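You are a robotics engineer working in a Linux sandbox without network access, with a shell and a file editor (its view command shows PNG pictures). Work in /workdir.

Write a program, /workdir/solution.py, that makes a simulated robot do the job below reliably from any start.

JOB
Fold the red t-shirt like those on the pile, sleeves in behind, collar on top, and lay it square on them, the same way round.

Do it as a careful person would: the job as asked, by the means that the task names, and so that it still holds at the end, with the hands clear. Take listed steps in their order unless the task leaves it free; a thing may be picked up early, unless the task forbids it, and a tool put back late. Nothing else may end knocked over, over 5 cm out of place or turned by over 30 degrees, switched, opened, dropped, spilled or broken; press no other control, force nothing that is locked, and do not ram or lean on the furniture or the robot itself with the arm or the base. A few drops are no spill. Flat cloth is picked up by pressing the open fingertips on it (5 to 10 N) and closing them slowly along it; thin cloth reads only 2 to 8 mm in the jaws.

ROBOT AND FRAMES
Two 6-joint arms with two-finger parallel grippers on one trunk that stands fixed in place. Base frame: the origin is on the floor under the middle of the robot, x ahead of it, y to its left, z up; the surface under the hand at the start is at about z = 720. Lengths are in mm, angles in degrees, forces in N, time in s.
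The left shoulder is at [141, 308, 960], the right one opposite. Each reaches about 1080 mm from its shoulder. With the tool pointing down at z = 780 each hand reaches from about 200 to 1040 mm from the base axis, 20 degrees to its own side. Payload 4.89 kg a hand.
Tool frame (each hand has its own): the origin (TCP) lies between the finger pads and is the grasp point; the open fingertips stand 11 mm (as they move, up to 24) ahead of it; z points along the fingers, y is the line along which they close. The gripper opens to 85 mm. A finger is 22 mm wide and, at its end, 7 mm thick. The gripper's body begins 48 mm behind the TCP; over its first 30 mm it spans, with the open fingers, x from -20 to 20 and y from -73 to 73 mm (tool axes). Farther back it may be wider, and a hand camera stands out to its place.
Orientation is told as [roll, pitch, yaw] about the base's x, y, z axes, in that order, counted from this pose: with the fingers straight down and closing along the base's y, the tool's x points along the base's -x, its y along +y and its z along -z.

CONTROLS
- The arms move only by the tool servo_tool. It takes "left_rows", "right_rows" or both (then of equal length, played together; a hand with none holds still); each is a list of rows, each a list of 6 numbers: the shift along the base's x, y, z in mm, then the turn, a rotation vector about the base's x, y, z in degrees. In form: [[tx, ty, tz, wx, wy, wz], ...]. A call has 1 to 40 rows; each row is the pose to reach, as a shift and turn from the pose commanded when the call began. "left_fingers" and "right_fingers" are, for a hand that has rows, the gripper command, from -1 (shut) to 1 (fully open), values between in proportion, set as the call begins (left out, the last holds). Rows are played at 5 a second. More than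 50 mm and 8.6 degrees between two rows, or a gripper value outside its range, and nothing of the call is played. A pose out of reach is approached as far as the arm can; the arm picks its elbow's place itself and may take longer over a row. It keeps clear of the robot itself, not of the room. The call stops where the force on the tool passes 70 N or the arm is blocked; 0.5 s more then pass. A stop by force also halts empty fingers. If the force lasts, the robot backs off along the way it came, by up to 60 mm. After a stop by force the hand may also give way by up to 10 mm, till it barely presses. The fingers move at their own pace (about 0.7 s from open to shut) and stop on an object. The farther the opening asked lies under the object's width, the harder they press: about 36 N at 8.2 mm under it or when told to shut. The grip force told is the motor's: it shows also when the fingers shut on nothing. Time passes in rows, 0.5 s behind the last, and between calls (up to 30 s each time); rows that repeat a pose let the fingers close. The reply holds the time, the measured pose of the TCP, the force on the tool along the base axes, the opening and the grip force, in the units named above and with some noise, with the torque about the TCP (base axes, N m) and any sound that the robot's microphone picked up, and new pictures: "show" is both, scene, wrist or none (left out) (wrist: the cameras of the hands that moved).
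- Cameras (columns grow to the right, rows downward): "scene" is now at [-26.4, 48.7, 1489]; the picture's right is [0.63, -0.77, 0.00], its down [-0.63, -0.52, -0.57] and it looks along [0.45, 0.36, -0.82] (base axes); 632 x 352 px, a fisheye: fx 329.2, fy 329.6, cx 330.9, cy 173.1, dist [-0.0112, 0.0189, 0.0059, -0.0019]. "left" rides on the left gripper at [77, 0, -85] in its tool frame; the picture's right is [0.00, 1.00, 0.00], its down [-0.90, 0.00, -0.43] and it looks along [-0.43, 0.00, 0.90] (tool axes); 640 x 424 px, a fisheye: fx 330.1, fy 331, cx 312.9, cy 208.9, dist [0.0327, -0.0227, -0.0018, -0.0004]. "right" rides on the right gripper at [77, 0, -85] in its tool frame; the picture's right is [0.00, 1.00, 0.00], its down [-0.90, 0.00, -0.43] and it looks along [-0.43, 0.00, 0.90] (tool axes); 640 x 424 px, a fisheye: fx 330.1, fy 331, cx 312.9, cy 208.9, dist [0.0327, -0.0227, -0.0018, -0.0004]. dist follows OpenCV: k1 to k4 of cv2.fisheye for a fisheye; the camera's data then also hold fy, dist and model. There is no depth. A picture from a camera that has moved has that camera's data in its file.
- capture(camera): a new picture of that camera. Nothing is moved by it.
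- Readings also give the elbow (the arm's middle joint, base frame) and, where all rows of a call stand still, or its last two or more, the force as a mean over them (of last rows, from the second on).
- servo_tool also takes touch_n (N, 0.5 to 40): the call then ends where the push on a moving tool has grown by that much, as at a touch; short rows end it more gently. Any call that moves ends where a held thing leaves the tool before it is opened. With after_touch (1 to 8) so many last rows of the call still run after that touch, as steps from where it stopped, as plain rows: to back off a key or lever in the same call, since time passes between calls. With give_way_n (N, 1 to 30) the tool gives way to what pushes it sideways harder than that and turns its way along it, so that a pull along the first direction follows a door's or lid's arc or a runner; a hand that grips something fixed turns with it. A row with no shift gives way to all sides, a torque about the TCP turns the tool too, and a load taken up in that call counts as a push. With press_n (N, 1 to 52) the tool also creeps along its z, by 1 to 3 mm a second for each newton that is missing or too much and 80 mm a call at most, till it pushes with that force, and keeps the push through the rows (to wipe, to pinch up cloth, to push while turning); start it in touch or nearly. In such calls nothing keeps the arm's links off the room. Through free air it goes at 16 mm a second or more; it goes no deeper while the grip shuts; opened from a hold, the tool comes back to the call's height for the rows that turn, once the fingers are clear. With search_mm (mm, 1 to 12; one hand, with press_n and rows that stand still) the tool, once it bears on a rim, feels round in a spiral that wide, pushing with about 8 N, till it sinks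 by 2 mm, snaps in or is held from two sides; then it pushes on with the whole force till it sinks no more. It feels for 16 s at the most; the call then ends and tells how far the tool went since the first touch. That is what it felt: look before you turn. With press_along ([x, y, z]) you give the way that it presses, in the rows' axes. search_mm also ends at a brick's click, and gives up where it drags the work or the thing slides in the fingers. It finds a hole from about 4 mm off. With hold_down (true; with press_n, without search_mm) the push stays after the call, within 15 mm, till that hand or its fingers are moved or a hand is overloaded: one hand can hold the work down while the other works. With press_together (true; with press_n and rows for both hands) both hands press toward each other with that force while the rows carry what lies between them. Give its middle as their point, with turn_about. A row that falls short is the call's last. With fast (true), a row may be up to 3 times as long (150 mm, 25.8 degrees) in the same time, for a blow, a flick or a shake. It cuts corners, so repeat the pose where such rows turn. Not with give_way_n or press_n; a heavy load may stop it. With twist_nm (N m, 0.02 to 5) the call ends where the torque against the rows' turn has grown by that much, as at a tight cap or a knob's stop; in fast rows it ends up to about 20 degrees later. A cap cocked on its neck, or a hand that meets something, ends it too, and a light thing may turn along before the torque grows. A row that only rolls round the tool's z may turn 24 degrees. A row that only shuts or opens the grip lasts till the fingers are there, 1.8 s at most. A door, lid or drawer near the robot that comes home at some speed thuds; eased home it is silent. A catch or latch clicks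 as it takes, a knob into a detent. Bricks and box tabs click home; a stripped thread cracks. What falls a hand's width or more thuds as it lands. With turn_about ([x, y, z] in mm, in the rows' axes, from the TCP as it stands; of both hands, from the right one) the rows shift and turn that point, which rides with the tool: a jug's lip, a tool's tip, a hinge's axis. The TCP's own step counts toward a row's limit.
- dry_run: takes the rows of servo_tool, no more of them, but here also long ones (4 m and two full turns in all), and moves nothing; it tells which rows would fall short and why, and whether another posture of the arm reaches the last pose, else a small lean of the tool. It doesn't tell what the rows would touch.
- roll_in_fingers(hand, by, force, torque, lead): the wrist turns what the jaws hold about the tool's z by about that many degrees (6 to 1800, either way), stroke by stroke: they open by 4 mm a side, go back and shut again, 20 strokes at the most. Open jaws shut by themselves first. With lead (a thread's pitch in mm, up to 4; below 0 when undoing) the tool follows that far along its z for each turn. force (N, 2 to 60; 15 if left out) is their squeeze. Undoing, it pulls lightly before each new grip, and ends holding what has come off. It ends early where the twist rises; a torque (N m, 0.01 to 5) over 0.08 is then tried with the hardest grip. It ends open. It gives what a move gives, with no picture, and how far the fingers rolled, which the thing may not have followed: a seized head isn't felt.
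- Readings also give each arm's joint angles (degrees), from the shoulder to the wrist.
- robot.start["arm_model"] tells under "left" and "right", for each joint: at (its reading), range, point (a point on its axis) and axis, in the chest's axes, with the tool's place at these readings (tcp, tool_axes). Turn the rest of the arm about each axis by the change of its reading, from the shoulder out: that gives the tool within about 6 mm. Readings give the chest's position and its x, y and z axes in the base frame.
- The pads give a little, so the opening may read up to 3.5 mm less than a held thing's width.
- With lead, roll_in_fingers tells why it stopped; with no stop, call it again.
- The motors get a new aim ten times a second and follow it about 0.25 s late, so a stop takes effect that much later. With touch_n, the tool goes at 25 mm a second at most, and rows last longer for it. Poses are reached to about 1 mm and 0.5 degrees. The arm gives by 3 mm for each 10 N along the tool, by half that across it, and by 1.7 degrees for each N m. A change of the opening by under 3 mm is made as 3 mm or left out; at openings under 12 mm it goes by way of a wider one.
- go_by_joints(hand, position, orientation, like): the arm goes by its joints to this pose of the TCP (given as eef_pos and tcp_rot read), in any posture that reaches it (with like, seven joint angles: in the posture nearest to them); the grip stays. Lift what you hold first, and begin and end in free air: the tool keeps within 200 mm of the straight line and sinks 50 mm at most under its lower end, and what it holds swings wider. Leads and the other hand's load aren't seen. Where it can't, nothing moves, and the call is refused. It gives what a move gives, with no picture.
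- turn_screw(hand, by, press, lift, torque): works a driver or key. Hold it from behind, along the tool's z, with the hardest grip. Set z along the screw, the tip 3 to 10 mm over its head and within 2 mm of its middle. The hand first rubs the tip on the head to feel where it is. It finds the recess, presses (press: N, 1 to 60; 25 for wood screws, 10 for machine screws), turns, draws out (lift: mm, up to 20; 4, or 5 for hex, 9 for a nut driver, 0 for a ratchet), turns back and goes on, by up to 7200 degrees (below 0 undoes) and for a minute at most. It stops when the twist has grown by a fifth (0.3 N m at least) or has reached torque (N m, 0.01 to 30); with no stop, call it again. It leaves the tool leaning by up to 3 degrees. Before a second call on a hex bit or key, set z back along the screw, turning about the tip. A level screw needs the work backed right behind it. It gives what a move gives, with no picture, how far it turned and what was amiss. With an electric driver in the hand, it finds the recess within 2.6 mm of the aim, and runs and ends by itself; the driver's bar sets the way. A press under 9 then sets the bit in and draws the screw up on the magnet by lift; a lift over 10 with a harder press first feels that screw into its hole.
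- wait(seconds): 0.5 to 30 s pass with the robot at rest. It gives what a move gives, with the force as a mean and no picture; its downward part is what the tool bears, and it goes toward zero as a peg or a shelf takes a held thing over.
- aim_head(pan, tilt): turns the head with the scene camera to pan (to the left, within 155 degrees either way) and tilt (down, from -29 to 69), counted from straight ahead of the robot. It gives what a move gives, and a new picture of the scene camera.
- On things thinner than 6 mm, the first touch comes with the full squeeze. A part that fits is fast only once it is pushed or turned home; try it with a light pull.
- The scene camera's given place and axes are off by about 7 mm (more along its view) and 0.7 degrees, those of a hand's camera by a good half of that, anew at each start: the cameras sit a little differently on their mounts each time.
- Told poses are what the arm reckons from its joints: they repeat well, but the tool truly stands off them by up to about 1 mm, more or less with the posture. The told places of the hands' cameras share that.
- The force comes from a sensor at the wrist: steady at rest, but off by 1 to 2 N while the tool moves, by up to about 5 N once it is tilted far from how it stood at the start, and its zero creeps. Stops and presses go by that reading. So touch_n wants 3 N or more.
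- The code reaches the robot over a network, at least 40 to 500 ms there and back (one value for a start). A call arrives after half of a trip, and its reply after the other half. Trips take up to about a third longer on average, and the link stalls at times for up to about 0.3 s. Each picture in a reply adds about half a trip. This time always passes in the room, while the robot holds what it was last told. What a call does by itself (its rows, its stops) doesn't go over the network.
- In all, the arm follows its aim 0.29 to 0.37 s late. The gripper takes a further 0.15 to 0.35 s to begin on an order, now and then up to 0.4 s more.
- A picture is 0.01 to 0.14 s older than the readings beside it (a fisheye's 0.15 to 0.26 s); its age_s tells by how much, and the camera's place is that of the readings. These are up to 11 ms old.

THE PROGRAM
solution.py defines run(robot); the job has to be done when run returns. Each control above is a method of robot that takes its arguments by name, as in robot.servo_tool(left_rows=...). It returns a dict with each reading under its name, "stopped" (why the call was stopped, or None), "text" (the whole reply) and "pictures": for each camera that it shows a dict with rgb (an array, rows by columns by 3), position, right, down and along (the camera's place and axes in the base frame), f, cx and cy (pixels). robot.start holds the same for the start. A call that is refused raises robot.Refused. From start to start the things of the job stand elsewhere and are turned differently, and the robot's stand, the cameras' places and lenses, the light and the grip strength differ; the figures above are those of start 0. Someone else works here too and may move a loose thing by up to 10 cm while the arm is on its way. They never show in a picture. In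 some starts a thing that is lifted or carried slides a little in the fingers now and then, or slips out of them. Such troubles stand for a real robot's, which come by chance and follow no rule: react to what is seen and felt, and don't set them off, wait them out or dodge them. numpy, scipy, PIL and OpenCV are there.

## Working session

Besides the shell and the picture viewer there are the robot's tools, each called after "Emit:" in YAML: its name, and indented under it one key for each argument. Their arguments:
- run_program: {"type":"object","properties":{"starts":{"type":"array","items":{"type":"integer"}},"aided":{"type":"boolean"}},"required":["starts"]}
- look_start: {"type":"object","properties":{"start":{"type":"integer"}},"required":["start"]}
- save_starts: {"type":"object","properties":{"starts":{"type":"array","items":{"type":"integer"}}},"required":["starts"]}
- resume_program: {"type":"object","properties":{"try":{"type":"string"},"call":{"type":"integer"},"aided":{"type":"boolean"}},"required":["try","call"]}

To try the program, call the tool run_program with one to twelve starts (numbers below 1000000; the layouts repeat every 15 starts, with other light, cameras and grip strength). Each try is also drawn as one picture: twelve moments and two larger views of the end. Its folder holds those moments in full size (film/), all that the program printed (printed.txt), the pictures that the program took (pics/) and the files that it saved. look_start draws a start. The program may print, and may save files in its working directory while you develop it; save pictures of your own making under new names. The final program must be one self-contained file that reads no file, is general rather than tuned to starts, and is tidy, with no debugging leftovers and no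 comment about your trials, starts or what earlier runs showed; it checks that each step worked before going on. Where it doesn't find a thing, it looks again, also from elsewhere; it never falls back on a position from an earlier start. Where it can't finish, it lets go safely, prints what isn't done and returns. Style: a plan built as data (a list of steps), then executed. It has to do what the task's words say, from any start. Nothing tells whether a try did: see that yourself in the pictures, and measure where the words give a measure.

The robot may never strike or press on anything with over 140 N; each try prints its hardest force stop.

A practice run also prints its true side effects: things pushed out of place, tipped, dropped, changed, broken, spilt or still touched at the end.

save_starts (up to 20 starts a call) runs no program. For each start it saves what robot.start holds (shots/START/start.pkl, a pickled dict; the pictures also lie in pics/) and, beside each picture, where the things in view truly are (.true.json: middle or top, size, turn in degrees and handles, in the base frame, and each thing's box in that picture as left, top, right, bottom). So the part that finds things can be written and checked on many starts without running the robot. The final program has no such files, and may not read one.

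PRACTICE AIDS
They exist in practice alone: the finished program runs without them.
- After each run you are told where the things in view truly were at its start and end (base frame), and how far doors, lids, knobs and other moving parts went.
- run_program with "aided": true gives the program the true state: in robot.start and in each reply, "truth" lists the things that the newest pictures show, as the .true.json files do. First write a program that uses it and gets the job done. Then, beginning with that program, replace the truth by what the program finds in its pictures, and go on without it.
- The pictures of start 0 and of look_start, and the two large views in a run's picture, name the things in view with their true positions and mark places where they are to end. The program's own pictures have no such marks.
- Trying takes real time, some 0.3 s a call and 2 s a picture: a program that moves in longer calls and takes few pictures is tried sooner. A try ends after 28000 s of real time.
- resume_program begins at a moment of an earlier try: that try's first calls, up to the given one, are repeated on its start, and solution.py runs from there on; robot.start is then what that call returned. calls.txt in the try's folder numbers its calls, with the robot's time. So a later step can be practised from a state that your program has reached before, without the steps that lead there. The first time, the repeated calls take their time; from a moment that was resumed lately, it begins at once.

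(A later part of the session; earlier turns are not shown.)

```bash
cd /workdir && cat src/60_handling*
```

```text
# ---------------------------------------------------------------- handling cloth

def fold_track(line, height, back, drag, resting):
    """The fingertips' track for a fold on the mat: up till the flap hangs free, then down over the flap.

    `line` stands on the fold and faces the part that is to end on top. The fold comes to lie `drag` behind it.
    """
    rise, fall = np.linspace(0, 1, 4), np.linspace(0, 1, 7)
    return pose(line.at(np.r_[back * rise, back - (back + drag) * fall]),
                TABLE + np.r_[height * rise, height + (resting - height) * fall],
                bearing(line.forward) + 90, np.outer(np.r_[0 * rise, fall], line.forward))


def stack_track(line, back, hang, goal, top, descent, turn):
    """The fingertips' track from a line on the mat onto a pile. `descent` has places along it and heights over it."""
    rise, cross, yaw = np.linspace(0, 1, 4), np.r_[np.linspace(0, 1, 6)[1:], 1, 1], bearing(line.forward) + 90
    lifted, over = line.at(back), goal.at(descent[0][0])
    along, height = resampled(np.array(descent), 35.0).T
    return np.vstack([pose(line.at(back * rise), TABLE + (hang + 28) * rise, yaw),
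                      pose(lifted + np.outer(cross, over - lifted), top + hang + 20, yaw + turn * cross),
                      pose(goal.at(along), top + height, yaw + turn,
                           np.outer(np.clip(1 - (height - height[-1]) / (height[0] - height[-1]), 0, 1), goal.forward))])


class Handling:
    """Pinches cloth up, drapes it and lets go of it."""

    def __init__(self, hands, eyes):
        self.hands, self.eyes, self.room, self.arms = hands, eyes, hands.room, hands.arms
        self.taken = {}

    def either_way(self, hand, path):
        """A path as it is for the two ways round that a hand can hold the same thing."""
        azimuth = self.arms[hand].azimuth(path[0, :2])
        nearer = azimuth + wrap(path[0, 3] - azimuth, 180)
        return [path + [0, 0, 0, yaw - path[0, 3], 0, 0] for yaw in (nearer, nearer - np.copysign(180, nearer - azimuth))]

    def shares(self, *paths):
        """Every way to give each path to a hand, as (merit, room, paths by hand); the best comes first."""
        options = []
        for hands in itertools.permutations(HANDS, len(paths)):
            for ways in itertools.product(*map(self.either_way, hands, paths)):
                given, awkward = {}, 0.0
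                for hand, way in zip(hands, ways):
                    arm = self.arms[hand]
                    given[hand] = arm.leaning_to_reach(way)
                    extra_lean = norm(given[hand][:, 4:] - way[:, 4:])
                    awkward += (0.03 * abs(way[0, 3] - arm.azimuth(way[0, :2])) + 0.002 * norm(way[0, :2] - arm.base[:2])
                                + 1.5 * extra_lean[0] + 0.2 * extra_lean.max())
                room = self.room.for_hands(given).min()
                options.append((min(room, 35) + 2 * min(room - 8, 0) - awkward, room, given))
        return sorted(options, key=lambda option: -option[0])

    def hover(self, poses, opening):
        """Bring the open fingers over these poses."""
        if any(abs(self.room.pile.distance(p[:2])) < opening / 2 + 8 for p in poses.values()):
            raise NoRoom("the fingers would straddle the pile's edge")
        self.hands.travel({hand: raised(p, self.room.floor(p[:2]) + fingertip_reach(opening) + 70) for hand, p in poses.items()},
                          grips=dict.fromkeys(poses, opening))

    def pinch(self, poses, shirt, opening):
        """From above these poses, press the open fingertips on the cloth and shut them."""
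        hands, lowest = self.hands, TABLE + fingertip_reach(opening)
        if any(self.eyes.has_moved(shirt, hand) for hand in poses):
            raise Missed("the shirt has been moved")
        hands.move({hand: [raised(p, hands.at[hand][2] - 46)] for hand, p in poses.items()})
        for hand, p in poses.items():
            hands.move({hand: [raised(p, lowest - 4)]}, speed=25, touch_n=6)
        self.taken = {hand: raised(hands.at[hand], max(hands.at[hand][2], lowest + 3)) for hand in poses}
        if not hands.move({hand: [p] for hand, p in self.taken.items()}, grips=dict.fromkeys(poses, 0.0)):
            hands.grip(dict.fromkeys(poses, 0.0))
        if min(map(hands.opening, poses)) < 1.0:
            raise Missed("the fingers shut on nothing")

    def carry(self, paths, speed, **options):
        if not self.hands.move(paths, speed, **options) or min(map(self.hands.opening, paths)) < 0.5:
            raise Trouble("a move with the shirt was stopped, or the shirt slipped")

    def let_go(self, direction, opening):
        """Open the fingers and brush them out over the edge that they held, which flattens it."""
        paths = {}
        for hand in self.taken:
            at = self.hands.at[hand]
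            out = at + np.r_[40 * direction, 0, 0, 0, 0]
            paths[hand] = [at] * 4 + [*self.arms[hand].leaning_to_reach([out, raised(out, out[2] + 90)])]
        self.taken = {}
        if not self.hands.move(paths, speed=160, grips=dict.fromkeys(paths, opening)):
            self.put_down()

    def put_down(self):
        """After a mishap: lower what the hands hold to where they took it, let go and rise."""
        hands = self.hands
        if any(norm(hands.at[hand][:3] - p[:3]) > 20 for hand, p in self.taken.items()):
            hands.move({hand: [raised(hands.at[hand], max(hands.at[hand][2], HOVER_Z)), raised(p, HOVER_Z + 50), raised(p, p[2] + 40)]
                        for hand, p in self.taken.items()}, speed=160)
        self.taken = {}
        for hand in HANDS:
            at = hands.at[hand]
            hands.move({hand: [at] * 5 + [raised(at, max(at[2], HOVER_Z + 50))]}, speed=160, grips={hand: 50.0})

    def lay_out(self, shirt, grip, yaw):
        """Lift the shirt by one place and draw it out on the mat. Gives a frame there that faces along it."""
        room = self.room
        end, angle = room.places()
        way = heading(angle)
        cloth = np.min([room.for_cloth(end - back * way) - wide
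                        for back, wide in ((0, 60), (150, 120), (300, 140), (450, 120), (580, 50))], 0)
        end, angle, way, cloth = (part[cloth > min(cloth.max() - 30, -10)] for part in (end, angle, way, cloth))
        best = None
        for hand, arm in self.arms.items():
            last = pose(end, TABLE + 32, arm.azimuth(end) + wrap(angle - arm.azimuth(end), 180))
            high, tail = arm.leaning_to_reach(pose(end - 540 * way, TABLE + 540, last[:, 3])), end - 450 * way
            rooms = np.min([cloth, room.for_hands({hand: last}), room.for_hands({hand: high}) + 30,
                            room.for_hands({other(hand): pose(tail, TABLE + 24, self.arms[other(hand)].azimuth(tail))})], 0)
            for (first,) in self.either_way(hand, pose([grip], TABLE + 24, yaw)):
                first = arm.leaning_to_reach(first)
                score = (np.minimum(rooms, 40) + 2 * min(room.for_hands({hand: first}) - 10, 0) - 0.02 * norm(high[:, :2] - grip)
                         - 0.03 * abs(last[:, 3] - first[3]) - 0.1 * norm(high[:, 4:]) - 2 * norm(first[4:]))
                i = np.argmax(score)
                if best is None or score[i] > best[0]:
                    best = score[i], hand, first, high[i], last[i], way[i]
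        _, hand, first, high, last, way = best
        if room.for_hands({hand: first}) < -10:
            raise NoRoom("no hand gets at this place")
        self.hover({hand: first}, 45)
        self.pinch({hand: first}, shirt, 45)
        low = last + np.r_[-70 * way, 18, 0, 0, 0]
        down = self.arms[hand].leaning_to_reach(high + np.outer(np.linspace(0, 1, 5)[1:], low - high))
        up = self.hands.swing(hand, raised(self.hands.at[hand], 900), high, 0)
        self.carry({hand: np.vstack([up, high, high, down, last])}, 240)
        self.let_go(way, 45)
        return Frame(last[:2], -way)

    def spread(self, shirt, grips, span, drop, flip, wanted):
        """Lift the shirt by two places, pull it taut between them and draw it out on the mat.

        `span` is about how far apart they will be and `drop` how far the shirt hangs. `flip` is what turning it
        over is worth, and `wanted` rates frames on the held edge that face along it. Gives the frame chosen.
        """
        options = [(merit, Pair(self.arms, {hand: path[0] for hand, path in given.items()}))
                   for merit, room, given in self.shares(*[pose([xy], TABLE + 24, yaw) for xy, yaw in grips]) if room > -3][:4]
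        landings = [(merit, pair, *self.landing(pair, shirt, span, drop, flip, wanted)) for merit, pair in options]
        if not any(np.isfinite(landing[2]) for landing in landings):
            raise NoRoom("the hands have no room to lift the shirt by both places")
        _, pair, _, frame, angle = max(landings, key=lambda landing: landing[0] / 2 + landing[2])
        hands, run, top = self.hands, drop + 70, TABLE + drop + 60
        self.hover(pair.first, 40)
        self.pinch(pair.first, shirt, 40)
        self.carry(pair.lifted(frame.at(run), top, angle, np.linspace(0, 1, 5)), 240)
        pull = heading(angle) * max(span + 60 - pair.gap, 30) / 2
        hands.move({hand: [hands.at[hand] + np.r_[arm.side * pull, 0, 0, 0, 0]] for hand, arm in self.arms.items()},
                   speed=50, touch_n=3.5)
        width = norm(tips_of(hands.at["left"]) - tips_of(hands.at["right"])) - 16
        self.carry(pair.at(frame.at(np.r_[np.linspace(run, 60, 5), 0]), np.r_[np.linspace(top, TABLE + 50, 5), TABLE + 30], angle, width), 220)
        self.let_go(-frame.forward, 45)
        return frame

    def landing(self, pair, shirt, span, drop, flip, wanted):
        """Where best to draw out the shirt that this pair of hands holds: a score, the frame and the hands' line."""
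        room, run, top = self.room, drop + 70, TABLE + drop + 60
        lying = np.copysign(1, dot(shirt.points.mean(0) - pair.middle, heading(pair.angle - 90)))
        end, angle = room.places()
        end, angle = end[abs(angle - 90) < 100], angle[abs(angle - 90) < 100]
        flipped = np.repeat([False, True], len(end))
        end, angle = np.tile(end, (2, 1)), np.tile(angle, 2)
        frame = Frame(end, heading(angle - 90 * lying + 180 * flipped))
        cloth = np.min([room.for_cloth(frame.at(back, wide * side)) for side in (-1, 0, 1) for back, wide
                        in ((-35, span / 2), (drop / 3, 200), (drop * 0.7, 250), (drop, 200), (run, 130))], 0)
        keep = (cloth > min(cloth.max() - 30, -15)) & np.isfinite(np.where(flipped, flip, 0))
        frame, angle, cloth, flipped = Frame(end[keep], frame.forward[keep]), angle[keep], cloth[keep], flipped[keep]
        low, high = pair.at(frame.at(-40), TABLE + 24, angle, span), pair.at(frame.at(run), top, angle, span)
        passed = [pair.lifted(frame.at(run), top, angle, share) for share in (0.0, 0.25, 0.5, 0.75, 1.0)]
        passed += [high, pair.at(frame.at(run / 2), (TABLE + top) / 2, angle, span), pair.at(frame.at(-40), TABLE + 120, angle, span)]
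        clear = np.min([room.for_hands(low), *(room.for_hands(poses) + 5 for poses in passed)], 0)
        score = (np.minimum(np.minimum(cloth, clear + 20), 40) + 2 * np.minimum(clear - 10, 0) + wanted(frame) + np.where(flipped, flip, 0)
                 - 0.03 * abs(angle - 90) - 0.02 * abs(angle - pair.angle) - 0.01 * norm(frame.at(run) - pair.middle))
        for hand in HANDS:
            lean = norm(high[hand][:, 4:])
            score -= 0.1 * lean + 0.4 * np.maximum(lean - 25, 0) + 2 * norm(low[hand][:, 4:])
        i = np.argmax(np.where(clear > -18, score, -np.inf))
        return score[i] if clear[i] > -18 else -np.inf, Frame(frame.origin[i], frame.forward[i]), angle[i]

    def follow(self, shirt, track, offsets, opening, tilt=28.0):
        """Pinch up a ridge at these offsets along it, take it along a track and let go of it.

        The track's lean is a share of `tilt`. Where the hands need room they tilt less, or lean apart.
        """
        leaving = -unit(track[-1, 4:])
        track = np.vstack([track, track[-1] + np.r_[40 * leaving, 0, 0, 0, 0]])
        along, lifted = heading(track[:, 3]), np.arange(len(track))[:, None] > 0
        options = []
        for share, parted in itertools.product((1.0, 0.5, 0.0), (0, 8, 16) if len(offsets) > 1 else (0,)):
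            paths = [with_tips_at(track[:, :2] + offset * along, track[:, 2], track[:, 3],
                                  share * tilt * track[:, 4:] - parted * np.sign(offset) * along * lifted) for offset in offsets]
            merit, room, given = self.shares(*paths)[0]
            options.append((merit + 12 * share - parted, room, given))
        for _, room, given in sorted(options, key=lambda option: -option[0])[:4]:
            if room > -20:
                first = {hand: path[0] for hand, path in given.items()}
                self.hover(first, opening)
                if self.hands.can_follow(given):
                    self.pinch(first, shirt, opening)
                    self.carry({hand: path[1:-1] for hand, path in given.items()}, 135, spin=35)
                    return self.let_go(leaving, 30)
        raise NoRoom("the hands have no room for this fold")

    def feel_height(self, xy, above):
        """The height at which shut fingertips meet something as they come down on a place."""
        (hand, (p,)), = self.shares(with_tips_at([xy], above, bearing(xy)))[0][2].items()
        self.hands.travel({hand: p}, grips={hand: 0.0})
        touched = not self.hands.move({hand: [p - [0, 0, above - TABLE - 10, 0, 0, 0]]}, speed=9, touch_n=3.5)
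        height = tips_of(self.hands.at[hand])[2]
        self.hands.move({hand: [p]})
        if not touched:
            raise Trouble("the pile is not where it was seen")
        return height + 1

    def stretch(self, xy, z, yaw):
        """Press the fingertips on the cloth and part them, which pulls a pleat between them flat."""
        hands = self.hands
        (hand, (p,)), = self.shares(with_tips_at([xy], z + 50, yaw))[0][2].items()
        hands.travel({hand: p}, grips={hand: 45.0})
        hands.move({hand: [p - [0, 0, 55, 0, 0, 0]]}, speed=25, touch_n=4)
        for opening in np.linspace(45, OPEN, 5):
            hands.play({hand: np.array([hands.at[hand]] * 3)}, grips={hand: opening}, press_n=9)
        hands.move({hand: [p]}, speed=120)


class Pair:
    """Two hands that hold the cloth and move as one."""

    def __init__(self, arms, first):
        self.arms, self.first = arms, first
        between = first["left"][:2] - first["right"][:2]
        self.middle, self.gap, self.angle = first["right"][:2] + between / 2, norm(between), 90 + wrap(bearing(between) - 90)

    def at(self, middle, z, angle, width):
        return {hand: arm.leaning_to_reach(pose(middle + arm.side * width / 2 * heading(angle), z, self.first[hand][3] + angle - self.angle))
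                for hand, arm in self.arms.items()}

    def lifted(self, middle, z, angle, share):
        """The poses at some share of the way from where the cloth was taken up to this place."""
        return self.at(self.middle + (middle - self.middle) * np.asarray(share)[..., None], np.interp(share, (0, 0.7), (HOVER_Z, z)),
                       self.angle + (angle - self.angle) * share, self.gap - 10)
```

```bash
cd /workdir && cat src/70_job*; cat dev/rec.py dev/full.py dev/build.py
```

```text
# ---------------------------------------------------------------- the job

class Job:
    """The steps of the job. Each ends with a look at the shirt, and raises Trouble if it didn't work."""

    MOVES = 22           # at most this many moves go into spreading the shirt out
    SIZE_SLACK = 25.0    # how far a neat shirt's size and edges may be off the pile's
    STICKING_OUT = 15.0

    def __init__(self, robot):
        self.hands = Hands(robot)
        self.room, self.eyes = self.hands.room, Eyes(self.hands)
        self.handling, self.pattern = Handling(self.hands, self.eyes), Pattern()
        self.shirt = None    # as last seen
        self.frame = None    # from the middle of its hem to its collar, once it lies flat
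        self.laid = None     # on the part that was last held, facing the rest
        self.moves = []
        self.chance = np.random.default_rng(0)

    def look(self, near=None, z=TABLE + 5):
        self.shirt = self.eyes.shirt(self.shirt.middle if near is None else near, z)

    def look_again(self):
        """After a mishap: see where the shirt is now, and keep its frame with it."""
        before = self.shirt
        if before is not None:
            self.look(z=before.view.z)
        if self.frame is not None:
            self.frame = Frame(self.frame.origin + self.shirt.middle - before.middle, self.frame.forward)

    # Finding things

    def survey(self):
        hands, eyes, room = self.hands, self.eyes, self.room
        room.middle = eyes.spot_shirt(eyes.first_pictures)
        hands.move({hand: [hands.arms[hand].leaning_to_reach(raised(hands.at[hand], 1150))] for hand in HANDS})
        pictures = eyes.look_round()
        room.set_mat(eyes.mat(pictures))
        near, pile = eyes.spot_shirt(pictures), eyes.spot_pile(pictures)
        room.pile_top = self.handling.feel_height(pile, TABLE + 110)
        for hand in HANDS:
            eyes.calibrate(hand, near)
        room.pile = eyes.pile(pile)
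        self.look(near)

    # Spreading the shirt out

    def spread_out(self):
        """Handle the shirt till it lies flat and face up, where and how it can be folded."""
        self.moves.append(None)
        while (choice := self.next_move()) is not None:
            if sum(move is not None for move in self.moves) >= self.MOVES:
                raise Trouble("the shirt does not come to lie flat")
            self.moves.append(choice[0])
            try:
                self.laid = choice[0](*choice[1:])
            except Trouble:
                self.moves.append(None)
                self.handling.put_down()
                self.look()
            else:
                self.look(self.laid.at(200))

    def next_move(self):
        """The move that gets most out of how the shirt lies, with its arguments; None if it is ready to be folded."""
        shirt, outline, moves = self.shirt, self.shirt.outline, self.moves
        if shirt.depth(self.room.pile.origin[None])[0] > 0:
            return (self.take_off_pile,)
        body, hem_score = self.pattern.find_hem(outline)
        self.frame = self.flat_frame(body) if hem_score > 0.7 else None
        face_up, hem_holds = shirt.print_area > 1000, moves[-4:].count(self.hold_by_hem)
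        if self.frame is not None and face_up and moves[-1] == self.hold_by_hem:
            if hem_holds > 2 or self.handiness(self.frame) > -25:
                return None
        if moves[-4:].count(None) < 2:
            if self.frame is not None and not face_up:
                return self.hold_by_sleeves, self.frame, True
            if (self.frame is not None or hem_score > 0.8) and hem_holds < 3:
                return self.hold_by_hem, body
            top, sleeve_score, side = self.pattern.find_sleeve(outline)
            sleeve, opposite = (top.at(*Pattern.TIP * (1, s)) for s in (side, -side))
            missing = norm(outline.nearest_corner(opposite) - opposite)
            shows = sleeve_score > 0.85 and missing < 130 or sleeve_score > 0.7 and missing < 60 and hem_score < 0.6
            if shows and moves[-3:].count(self.hold_by_sleeves) < 2:
                return self.hold_by_sleeves, top, not face_up
            if moves[-1] == self.draw_out:
                head = outline.farthest(-self.laid.forward)
                tail = outline.ring[np.argmax(norm(outline.ring - head))]
                if norm(tail - head) > 440:
                    return self.hold_by_ends, head, tail
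                if moves[-3:].count(self.draw_out) < 3:
                    return self.draw_out, tail
            elif sleeve_score > 0.76:
                return self.draw_out, outline.nearest_corner(sleeve)
            elif moves[-1] == self.hold_by_ends and moves.count(self.hold_by_ends) % 3:
                return self.draw_out, outline.farthest(self.laid.forward)
        tips = shirt.tips()[:3 if self.draw_out in moves else 1]
        return self.draw_out, tips[self.chance.integers(len(tips))]

    def neck(self, frame):
        """The middle of the neck near where this frame has it, or None if the outline doesn't show it there."""
        outline, chosen = self.shirt.outline, self.pattern.chosen
        frame = self.pattern.refit(outline, frame, chosen(("neck", "shoulder")))
        return frame.at(*Pattern.NAPE) if self.pattern.agreement(outline, frame, chosen(("neck",))) > 0.7 else None

    def flat_frame(self, body):
        """The frame from hem to collar, or None if the shirt doesn't lie flat between them."""
        nape = self.neck(body)
        if nape is None or (abs(body.local(nape) - Pattern.NAPE) > (22, 25)).any() or self.shirt.area < 118000:
            return None
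        return Frame(body.origin, unit(nape - body.origin))

    def off_course(self, forward):
        """By how much the collar points away from the way that is best for the move onto the pile with both hands."""
        pile = self.room.pile
        two_handed = self.room.for_two([pile.at(-90, 70), pile.at(-90, -70)], HOVER_Z + 50, 360).max() > -20
        return abs(wrap(bearing(forward) - np.clip(bearing(pile.forward), -20, 20))) * two_handed

    def handiness(self, frame):
        """Rates a flat shirt's frame, from 0 down: by the room that the hands have for each fold, and by its way round."""
        low, high = TABLE + 24, TABLE + 185
        folds = [np.minimum.reduce([self.room.for_two([frame.at(15, across * side), frame.at(384, across * side)], z)
                              for across, z in ((120, low), (-50, high))]) for side in (1, -1)]
        folds.append(np.minimum.reduce([self.room.for_two([frame.at(along, 72), frame.at(along, -72)], z, 360)
                                  for along, z in ((200, low), (100, high + 70), (360, low))]))
        room = np.min(np.max(folds, 1), 0)
        return 0.4 * np.minimum(room - 25, 0) + 2 * np.minimum(room, 0) - np.clip(0.6 * (self.off_course(frame.forward) - 15), 0, 45)

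    def hem_room(self, frame):
        return self.room.for_two([frame.at(0, side * Pattern.HEM[1]) for side in (1, -1)], TABLE + 24)

    def promise(self, frame):
        """Like handiness, but also good where either hand gets at either corner of the hem: from there it can be turned round."""
        return np.maximum(self.handiness(frame), np.minimum(self.hem_room(frame).min(0) - 15, 0) - 25)

    def whim(self, frame):
        """A liking for some direction, which grows with the moves made, so that the same moves don't repeat for ever."""
        return min(4 * max(len(self.moves) - 7, 0), 30) * dot(frame.forward, heading(137.5 * len(self.moves)))

    def draw_out(self, tip):
        grip, out = self.shirt.inside(tip, 20)
        return self.handling.lay_out(self.shirt, grip, bearing(out))

    def take_off_pile(self):
        pile = self.room.pile
        places = pile.at(*np.array([(60, 40), (60, -40), (0, 0)]).T)
        laid = self.handling.lay_out(self.shirt, places[np.argmax(self.shirt.depth(places) > 0)], bearing(pile.forward))
        self.room.pile = self.eyes.pile(pile.origin)
        return laid

    def hold_by_ends(self, *tips):
        """The ends of a shirt drawn out long are a sleeve and the opposite corner of the hem. This bares the other sleeve."""
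        grips = [(grip, bearing(out)) for grip, out in map(self.shirt.inside, tips)]
        return self.handling.spread(self.shirt, grips, 470, 350, 0, lambda laid: np.minimum(self.room.for_two(
            [laid.at(150, 220), laid.at(150, -220)], HOVER_Z).max(0) - 50, 0) + self.whim(laid))

    def hold_by_sleeves(self, frame, flip):
        """This lays the body flat and bares both corners of the hem."""
        tips = [self.shirt.outline.nearest_corner(frame.at(*Pattern.TIP * (1, side))) for side in (1, -1)]
        grips = [(grip, bearing(out) + 90) for grip, out in map(self.shirt.inside, tips)]

        def wanted(laid):
            body = Frame(laid.at(330), -laid.forward)
            return np.minimum(self.hem_room(body).max(0) - 30, 0) - 0.2 * np.maximum(self.off_course(body.forward) - 45, 0) + self.whim(laid)

        return self.handling.spread(self.shirt, grips, 440, 350, 100 if flip else -100, wanted)

    def hold_by_hem(self, frame):
        """This lays the shoulders and the collar flat as well."""
        grips = []
        for side in (1, -1):
            out = unit(frame.at(-1, side) - frame.origin)
            grips.append((self.shirt.outline.nearest(frame.at(0, side * Pattern.HEM[1]) + 25 * out) - 18 * out, bearing(out)))
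        return self.handling.spread(self.shirt, grips, 290, 440, -np.inf, lambda laid: self.promise(laid) + self.whim(laid))

    # Folding

    def fold_side(self, side, drag):
        """Fold one side with its sleeve in behind."""
        frame, half = self.frame, self.room.pile.size[1] / 2 - 2
        length = frame.local(self.shirt.outline.ring)[:, 0].max()
        low, high = frame.at(15, side * (half + 5)), frame.at(length - 44, side * (half + 8))
        line = Frame((low + high) / 2, -side * left_of(unit(high - low)))
        self.handling.follow(self.shirt, fold_track(line, 160, 152, drag, 12), np.array([0.5, -0.5]) * norm(high - low), 40)
        self.look()

        outline = self.shirt.outline
        edge, sticking_out = outline.edge(frame, -line.forward, ((25, -400), (length - 70, 400)))
        frame = Frame(edge.at(-half), -side * left_of(edge.forward))
        hem, _ = outline.edge(frame, -frame.forward, ((-300, -half), (-100, half)))
        self.frame = Frame(frame.at(frame.local(hem.origin)[0]), frame.forward)
        nape = self.neck(self.frame)
        if sticking_out > self.STICKING_OUT or nape is None or abs(self.frame.local(nape)[1]) > 22:
            raise Trouble("the side is not folded straight")

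    def folded(self, forward):
        """The rectangle round the folded shirt, with this way to the front."""
        ring = self.shirt.outline.ring
        shape = Rectangle.fitted(ring).facing(forward).reaching(ring)
        if shape.distance(ring).max() > self.STICKING_OUT:
            raise Trouble("something sticks out of the folded shirt")
        return shape

    def stack(self):
        """Fold the lower half in behind and lay the shirt on the pile: with both hands if they get there."""
        room = self.room
        room.pile = self.eyes.pile(room.pile.origin)
        strip = self.folded(self.frame.forward)
        if abs(strip.size[1] - room.pile.size[1]) > self.SIZE_SLACK:
            raise Trouble("the shirt is not as wide as the pile")
        offsets = np.array([1, -1]) * max(strip.size[1] / 2 - 24, 64)
        try:
            self.fold_onto_pile(strip, offsets)
        except NoRoom:
            self.turn_onto_pile(strip, offsets)
        self.look(room.pile.origin, room.pile_top + 14)

    def fold_onto_pile(self, strip, offsets):
        """Lift the shirt along its cross fold and drape it on the pile as it hangs."""
        pile, top = self.room.pile, self.room.pile_top
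        upper, rim = pile.size[0] - 5, pile.size[0] / 2
        line, hang = Frame(strip.at(strip.size[0] / 2 - upper), strip.forward), upper - 25
        track = stack_track(line, 190, hang, pile, top, [(rim + 40, hang + 10), (24 - rim, 22)],
                            wrap(bearing(pile.forward) - bearing(strip.forward)))
        self.handling.follow(self.shirt, track, offsets, 56)

    def turn_onto_pile(self, strip, offsets):
        """Finish the fold on the mat, face down, then turn the shirt over onto the pile with one hand and smooth it."""
        handling, pile, top = self.handling, self.room.pile, self.room.pile_top
        line, rim = Frame(strip.at(strip.size[0] / 2 - pile.size[0] - 9), -strip.forward), pile.size[0] / 2
        handling.follow(self.shirt, fold_track(line, 232, 100, 160, 22), offsets, 56, tilt=0)
        self.look(line.at(-80), TABLE + 16)
        packet = self.folded(line.forward)
        line, hang = Frame(packet.at(22 - packet.size[0] / 2), packet.forward), packet.size[0] - 44
        descent = [(rim + 70, hang - 30), (rim - 10, hang - 30), (41 - rim, 22)]
        track = stack_track(line, 150, hang, pile, top, descent, wrap(bearing(pile.forward) - bearing(packet.forward) + 180))
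        handling.follow(self.shirt, track, [0.0], 60)
        self.look(pile.origin, top + 14)
        handling.stretch(pile.at(rim - 50), top, bearing(pile.forward))

    def inspect(self):
        pile, shirt = self.room.pile, self.shirt
        packet = self.folded(pile.forward)
        edges = abs(pile.local(packet.corners()) - pile.local(pile.corners()))
        if max(abs(packet.size - pile.size).max(), edges.max()) > self.SIZE_SLACK:
            raise Trouble("the shirt does not lie square on the pile")
        if shirt.print_area < 1000:
            raise Trouble("the front of the shirt is not on top")


# ---------------------------------------------------------------- the plan

Step = collections.namedtuple("Step", "name action arguments again_from")
ATTEMPTS = 5


def plan(job):
    """The steps in their order. A step that fails names the one from which the work is taken up again."""
    return [
        Step("find the mat, the pile and the shirt", job.survey, (), 0),
        Step("spread the shirt out, face up", job.spread_out, (), 1),
        Step("fold its left side in behind", job.fold_side, (1, 25), 1),
        Step("fold its right side in behind", job.fold_side, (-1, 0), 1),
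        Step("fold it in half and lay it on the pile", job.stack, (), 1),
        Step("see that it lies neatly", job.inspect, (), 1),
    ]


def carry_out(job, steps, index=0):
    """Do the steps. Gives those that are not done."""
    failures, upset = 0, False
    while index < len(steps) and failures < ATTEMPTS:
        step = steps[index]
        try:
            if upset:
                job.look_again()
            step.action(*step.arguments)
            index, upset = index + 1, False
        except (Trouble, job.hands.robot.Refused) as trouble:
            print(f"Could not {step.name}: {trouble}.")
            job.handling.put_down()
            index = index if isinstance(trouble, Missed) else step.again_from
            failures, upset = failures + 1, True
    return steps[index:]


def run(robot):
    job = Job(robot)
    left = carry_out(job, plan(job))
    print("Not done: " + "; ".join(step.name for step in left) + "." if left else "The folded shirt lies on the pile.")

# ======== practice only
import pickle, time, sys, traceback
_log=open('log.txt','w'); _obs=open('obs.pkl','wb'); np.set_printoptions(precision=1,suppress=True,linewidth=200)
def log(*a): print(*a,file=_log,flush=True)
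class Rec:
    def __init__(s,robot):
        global REC; REC=s
        s._r=robot; s.start=robot.start; s.Refused=robot.Refused; s.tag='start'; s.t0=time.time(); s.n=0; s.truth=None; s.t=robot.start.get('t'); s.all={}
        s.f=open('shots.pkl','wb'); s.keep('start',robot.start)
    def keep(s,name,res):
        for t in res.get('truth') or []:
            s.all[t['name']]=t
            if 'red' in t['name']: s.truth=t
        if res.get('pictures'): pickle.dump((s.n,s.tag,res),s.f); s.f.flush()
    def __getattr__(s,name):
        def call(**k):
            res=getattr(s._r,name)(**k)
            if name=='dry_run': log('   dry:',res['text'][:400].replace('\n',' / ')); return res
            s.n+=1; s.keep(name,res); s.t=res.get('t',s.t)
            if 'left_eef_pos' in res:
                o=' '.join(f'{a}={round(v,2) if isinstance(v,float) else v}' for a,v in k.items() if 'rows' not in a and a!='fast').replace('_fingers','')
                f=lambda v:' '.join(f'{x:.0f}' for x in v)
                st=res['stopped'] or ''
                log(f"#{s.n} [{time.time()-s.t0:.0f}] t={res['t']} n={max([len(v) for a,v in k.items() if 'rows' in a] or [0])} {o} {'touch' if 'as much as' in st else 'STOP '+st[:200] if st else ''}",
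                    *[f"|{h[0]} {f(res[h+'_eef_pos'][:2])} {res[h+'_eef_pos'][2]} r {f(res[h+'_tcp_rot'])} F {f(res[h+'_force'])} w{res[h+'_gripper_width']}" for h in HANDS if h+'_rows' in k])
                extra=[l for l in res['text'].split('\n') if not l.startswith(('t:','left_','right_','chest','head','stopped')) and 'joints allow' not in l and l.strip() and 'picture' not in l]
                if extra: log('     ',' / '.join(extra)[:300])
            return res
        return call
_LAST=[]
def _keep(cls):
    init=cls.__init__
    def f(s,pictures,*a): init(s,pictures,*a); s.pictures=pictures
    cls.__init__=f
_keep(TopView)
class Late(BaseException): pass
def _fmt(x):
    if isinstance(x,Rectangle): return f'R({x.origin.round(1)} {bearing(x.forward):.1f} {x.size.round(1)})'
    if isinstance(x,Frame): return f'F({x.origin.round(1)} {bearing(x.forward):.1f})'
    if isinstance(x,tuple): return '('+' '.join(map(_fmt,x))+')'
    if isinstance(x,(float,np.floating)): return f'{x:.2f}'
    if isinstance(x,np.ndarray): return str(x) if x.size<7 else ''
    return str(x) if isinstance(x,(int,str,np.bool_,type(None))) else ''
def _trace(cls,name,tag=True):
    f=getattr(cls,name)
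    def g(s,*a,**k):
        if tag: REC.tag=name; log('>>',name,*map(_fmt,a))
        try: r=f(s,*a,**k)
        except Trouble as e: log('!! trouble in',name,e); raise
        if r is not None or not tag: log('  =',name,_fmt(r))
        return r
    setattr(cls,name,g)
def _looked(f):
    def g(s,*a,**k):
        r=f(s,*a,**k); sh=s.shirt; T=REC.truth
        log('OBS',REC.tag,REC.n,sh.middle,'area',sh.area,'print',sh.print_area,{k:v for k,v in (T or {}).items() if k not in('name','corners','box')})
        pickle.dump((REC.tag,REC.n,[vars(p) for p in sh.view.pictures],T,dict(z=sh.view.z,middle=sh.middle,pile=s.room.pile.corners(),top=s.room.pile_top)),_obs); _obs.flush()
        F=lambda f:None if f is None else [*f.origin.round(1).tolist(),round(float(bearing(f.forward)),2),*getattr(f,'size',np.zeros(0)).round(1).tolist()]
        log('CTX',REC.n,dict(at=s.hands.at['left'][:3].round().tolist(),right=s.hands.at['right'][:3].round().tolist(),error={h:v.round(2).tolist() for h,v in s.eyes.error.items()},mat=F(s.room.mat),pile=F(s.room.pile),top=float(s.room.pile_top),near=sh.middle.round().tolist(),z=float(sh.view.z),frame=F(s.frame),laid=F(s.laid),moves=[m and m.__func__.label for m in s.moves]))
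        if REC.t>CAP: raise Late()
        return r
    return g
CAP=1e9
Job.look=_looked(Job.look)
for _n in [n for n in vars(Job) if n.startswith(('hold_','fold_','turn_','survey','draw_','stack','take_','inspect','smooth','square'))]: _trace(Job,_n); getattr(Job,_n).label=_n
for _c,_ns in ((Job,'neck flat_frame folded'),(Eyes,'mat pile has_moved spot_pile'),(Handling,'feel_height put_down'),(Hands,'can_follow'),(Pattern,'find_hem find_sleeve'),(Outline,'edge')):
    for _n in _ns.split(): _trace(_c,_n,False)
def resumed(robot):
    """a Job for a resumed try, from the embedded context"""
    now=robot.wait(seconds=0.5); c=min(CTX,key=lambda c:norm(np.array(c['at'])-now['left_eef_pos'])+norm(np.array(c.get('right',now['right_eef_pos']))-now['right_eef_pos'])); log('context',c)
    p=dict(rgb=np.zeros((9,9,3),'u1'),position=np.zeros(3),right=[1,0,0],down=[0,1,0],along=[0,0,1],f=9,cx=4,cy=4)
    robot.start=dict(now,arm_model=ARM_MODEL,pictures={h:p for h in (*HANDS,'scene')}); robot.start['chest position']=[0,0,960.]
    J=Job(robot); J.eyes.mount={h:np.array([77.,0,-85]) for h in HANDS}; J.eyes.error={h:np.array(v) for h,v in c['error'].items()}
    R=lambda q:q and (Rectangle(q[:2],heading(q[2]),*q[3:]) if q[3:] else Frame(q[:2],heading(q[2]))); J.room.set_mat(R(c['mat'])); J.room.pile=R(c['pile']); J.room.pile_top=c.get('top',762.)
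    J.frame,J.laid=R(c.get('frame')),R(c.get('laid')); J.moves=[m and getattr(J,m) for m in c.get('moves',[])]
    return J,c
def guarded(f):
    try: f()
    except Late: log('LATE'); print('late')
    except Exception: log(traceback.format_exc()); print(traceback.format_exc()[-600:])
    log('TRUTH',{k:(t['centre'],t.get('yaw')) for k,t in REC.all.items()}); print('t',REC.t)

CAP=380
_run=run
def run(robot):
    robot=Rec(robot); guarded(lambda:_run(robot))
"""build.py [dev file] [run:call[:var]]... : solution.py = src (+ recorder + dev file + resume contexts)"""
import sys,glob,re,pickle,ast,numpy as np
src=''.join(open(f).read() for f in sorted(glob.glob('/workdir/src/*.py')))
if len(sys.argv)>1:
    src+=open('/workdir/dev/rec.py').read(); ctx=[]
    for a in sys.argv[2:]:
        run,call,*var=a.split(':'); L=open(f'/workdir/runs/{run}/log.txt').read(); call=int(call)
        m=re.search(rf'^CTX {call} (.*)',L,re.M)
        if m: c=ast.literal_eval(m.group(1))
        else:
            sys.path.insert(0,'/workdir/dev'); from sv import *
            allp=[q for q in pictures('/workdir/runs/'+run) if q[0]<30]; E=Eyes.__new__(Eyes); E.room=Room({}); M=E.mat([q[3] for q in allp if q[1]=='start' and q[0]>0][:6])
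            t=[t for q in allp for t in q[4].get('truth',[]) if 'teal' in t['name']][0]
            err=eval(re.search(r'^cal (.*)',L,re.M).group(1),{'array':list}); T=[o[3] for o in observations('/workdir/runs/'+run) if o[1]==call][0]
            at=[float(x) for x in re.search(rf'^#{call-2} .*\|l (\S+) (\S+) (\S+)',L,re.M).groups()]
            c=dict(at=at,error=err,mat=[*M.origin.round().tolist(),float(bearing(M.forward)),*M.size.round().tolist()],pile=[*t['centre'][:2],t['yaw']+90,216,175],near=T['centre'][:2])
        c['var']=eval(f'dict({":".join(var)})'); ctx.append(c)
    S=pickle.load(open('/workdir/shots/0/start.pkl','rb'))
    src+=f"\nCTX={ctx!r}\nARM_MODEL={S['arm_model']!r}\n"+open(sys.argv[1]).read()
open('/workdir/solution.py','w').write(src)
```

```bash
cd /workdir && ls dev runs && cat dev/x4.py | head -90 && cat dev/sv.py dev/obs.py dev/seq.py dev/sm.py dev/ed.py
```

```text
dev:
base.py
build.py
c1.py
cam.py
e1.py
e2.py
e3.py
ed.py
fit1.py
fit2.py
fit3.py
full.py
g1.py
h1.py
h2.py
m1.py
m2.py
m3.py
mock.py
mockall.sh
mont.py
obs.py
p1.py
p2.py
p3.py
p4.py
p5.py
pp.py
q1.py
q2.py
r1.py
rec.py
seq.py
sheet.py
shots.py
sm.py
sv.py
t1.py
v1.py
v2.py
v3.py
v4.py
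x1.py
x2.py
x3.py
x4.py

runs:
002_start1
003_start3
004_start1
004_start13
004_start3
004_start4
005_start0
005_start1
005_start10
005_start12
005_start13
005_start14
005_start3
005_start4
005_start5
005_start6
005_start7
005_start9
006_start13
007_start1
008_start13
009_start13
010_start13
011_start13
012_start13
013_start13
014_start0
014_start11
014_start2
014_start8
015_start0
015_start1
015_start11
015_start12
015_start14
015_start2
015_start3
015_start4
015_start6
015_start7
015_start8
015_start9
VAR=dict()
def stretch(J,xy,forward,first=45,force=9):
    H,hands=J.handling,J.hands
    given,clear=H.share_out(pose([xy],762+40,bearing(forward))); (h,(p,)),=given.items()
    hands.travel({h:raised(p,880),other(h):hands.rest_pose(other(h))},grips={h:first})
    hands.move({h:[raised(p,830)]},show='wrist'); hands.move({h:[raised(p,775)]},speed=25,touch_n=4)
    for w in np.arange(first,86,10):
        hands.play({h:np.array([hands.at[h]]*3)},grips={h:float(w)},press_n=force,show='wrist')
    hands.move({h:[raised(hands.at[h],880)]},speed=120)
def run(robot):
    robot=Rec(robot); J,c=resumed(robot); VAR.update(c['var']); P=J.room.pile
    J.look(np.array(c['near']),z=780)
    stretch(J,np.array([673,-281.])-25*P.forward-6*left_of(P.forward),P.forward); J.look(P.origin,z=780)
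    stretch(J,np.array([673,-281.])-70*P.forward-6*left_of(P.forward),P.forward); J.look(P.origin,z=780); robot.capture(camera='scene')
    print('done',robot.t)
import sys; sys.path.insert(0,'/workdir/dev')
from obs import *
def handpose(p):
    A=np.array([p['right'],p['down'],p['along']]); B=np.array([[0,1,0],[-.903,0,-.43],[-.43,0,.903]])
    T=A.T@B; pos=np.array(p['position'])-T@np.array([77,0,-85.])
    R=Rotation.from_matrix(T*[-1,1,-1]); return pose_from_reading(pos,R.as_euler('xyz',degrees=True),0)
def pictures(run):
    for n,tag,res in stream(run+'/shots.pkl'):
        for c,p in res['pictures'].items(): yield n,tag,c,Picture(p,None if c=='scene' else handpose(p)),res
if __name__=='__main__':
    rows=[]
    for r in sys.argv[2:]:
        ps=[p for n,tag,c,p,res in pictures(r) if tag=='start' and n>0][:6]
        rows.append([cv2.resize(p.rgb,(320,212)) for p in ps])
    grid(rows,sys.argv[1])
import glob,pickle,types,sys
exec(''.join(open(f).read() for f in sorted(glob.glob('/workdir/src/[1-5]*.py'))))
def stream(f):
    with open(f,'rb') as h:
        while True:
            try: yield pickle.load(h)
            except EOFError: return
def pic(d):
    p=Picture.__new__(Picture); p.__dict__.update(d); return p
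def observations(run):
    for tag,n,ps,T,*more in stream(run+'/obs.pkl'):
        MORE.clear(); MORE.update(*more); yield tag,n,[pic(p) for p in ps],T
MORE={}
def tile(pics,T,label,half=320,cell=2.5,z=723,mid=None,marks=True):
    if mid is None:
        v=TopView(pics,(580,0),800,z,5.); P=v.points(largest_patch(v.colours.red)); mid=(P.min(0)+P.max(0))/2
    v=TopView(pics,mid,half,z,cell); im=np.ascontiguousarray(v.rgb[::-1,::-1]); n=len(im)
    px=lambda p:tuple(int(round(x)) for x in (n-1-v.cells(np.array(p)[:2]))[::-1])
    if T and marks:
        for c,p in zip(((0,255,255),(0,255,255),(255,255,0),(255,255,0),(255,255,255)),T['own_corners']+[T['neck']]): cv2.circle(im,px(p),2,c,-1)
    cv2.putText(im,label,(2,12),0,.42,(255,255,255),1); return im,px
def grid(rows,out):
    n=max(map(len,rows)); z=np.zeros_like(rows[0][0])
    cv2.imwrite(out,np.vstack([np.hstack(r+[z]*(n-len(r))) for r in rows])[...,::-1])
if __name__=='__main__':
    grid([[tile(ps,T,f"{r.split('start')[1]} {tag} #{n} {T['lies_open'] if T else ''}",300,2.8)[0] for tag,n,ps,T in observations(r) if tag!='heap'][:8] for r in sys.argv[2:]],sys.argv[1])
import sys; sys.path.insert(0,'/workdir/dev')
from obs import *
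half=float(sys.argv[2]); cell=float(sys.argv[3]); per=int(sys.argv[4]); ims=[]; flat=[]
for r in sys.argv[5:]:
    r,*sel=r.split(':'); row=[]
    for tag,n,ps,T in observations('runs/'+r):
        if sel and not any(tag.startswith(s) for s in sel[0].split(',')): continue
        z=T['centre'][2] if T else 724
        row.append(tile(ps,T,f"{r.split('start')[1]} {tag[:14]} #{n} {T['lies_open'] if T else ''}",half,cell,z)[0])
    if per<0: flat+=row
    else: ims+=[row[i:i+per] for i in range(0,len(row),per)]
if per<0: ims=[flat[i:i-per] for i in range(0,len(flat),-per)]
grid(ims,sys.argv[1])
import sys,re
for r in sys.argv[1:]:
    L=open(f'/workdir/runs/{r}/log.txt').read().split('\n'); out=[]; t=0
    for l in L:
        m=re.match(r'#\d+ \[(\d+)\] t=([\d.]+)',l)
        if m: t=float(m.group(2))
        if l.startswith('>> '): out.append(l.split()[1].replace('hold_by_','').replace('_onto_pile','').replace('draw_out','draw').replace('fold_side','side'))
        elif l.startswith('OBS'): m=re.search(r"'lies_open': ([\d.]+)",l); out[-1]+=f"#{l.split()[2]}"+(f"({float(m.group(1))*100:.0f})" if m else '')
        elif l.startswith('!!'):
            s='!'+' '.join(l.split()[4:])[:44]+'!'
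            if not out[-1].startswith(s): out.append(s)
        elif 'has_moved True' in l: out.append('MOVED')
        elif ' STOP ' in l: out.append('STOP['+l.split(' STOP ')[1][:70]+']')
    print(r.split('start')[1],f't={t:.0f}:',' '.join(out)); print()
def sub(f,a,b):
    f='/workdir/src/'+[n for n in __import__('os').listdir('/workdir/src') if n.startswith(str(f))][0] if isinstance(f,int) else f
    s=open(f).read(); assert s.count(a)==1,(f,a,s.count(a)); open(f,'w').write(s.replace(a,b))
def between(f,a,b,new):
    f='/workdir/src/'+[n for n in __import__('os').listdir('/workdir/src') if n.startswith(str(f))][0] if isinstance(f,int) else f
    s=open(f).read(); assert s.count(a)==1,(f,a,s.count(a)); i=s.index(a); j=len(s) if b is None else s.index(b,i+1); open(f,'w').write(s[:i]+new+s[j:])
```

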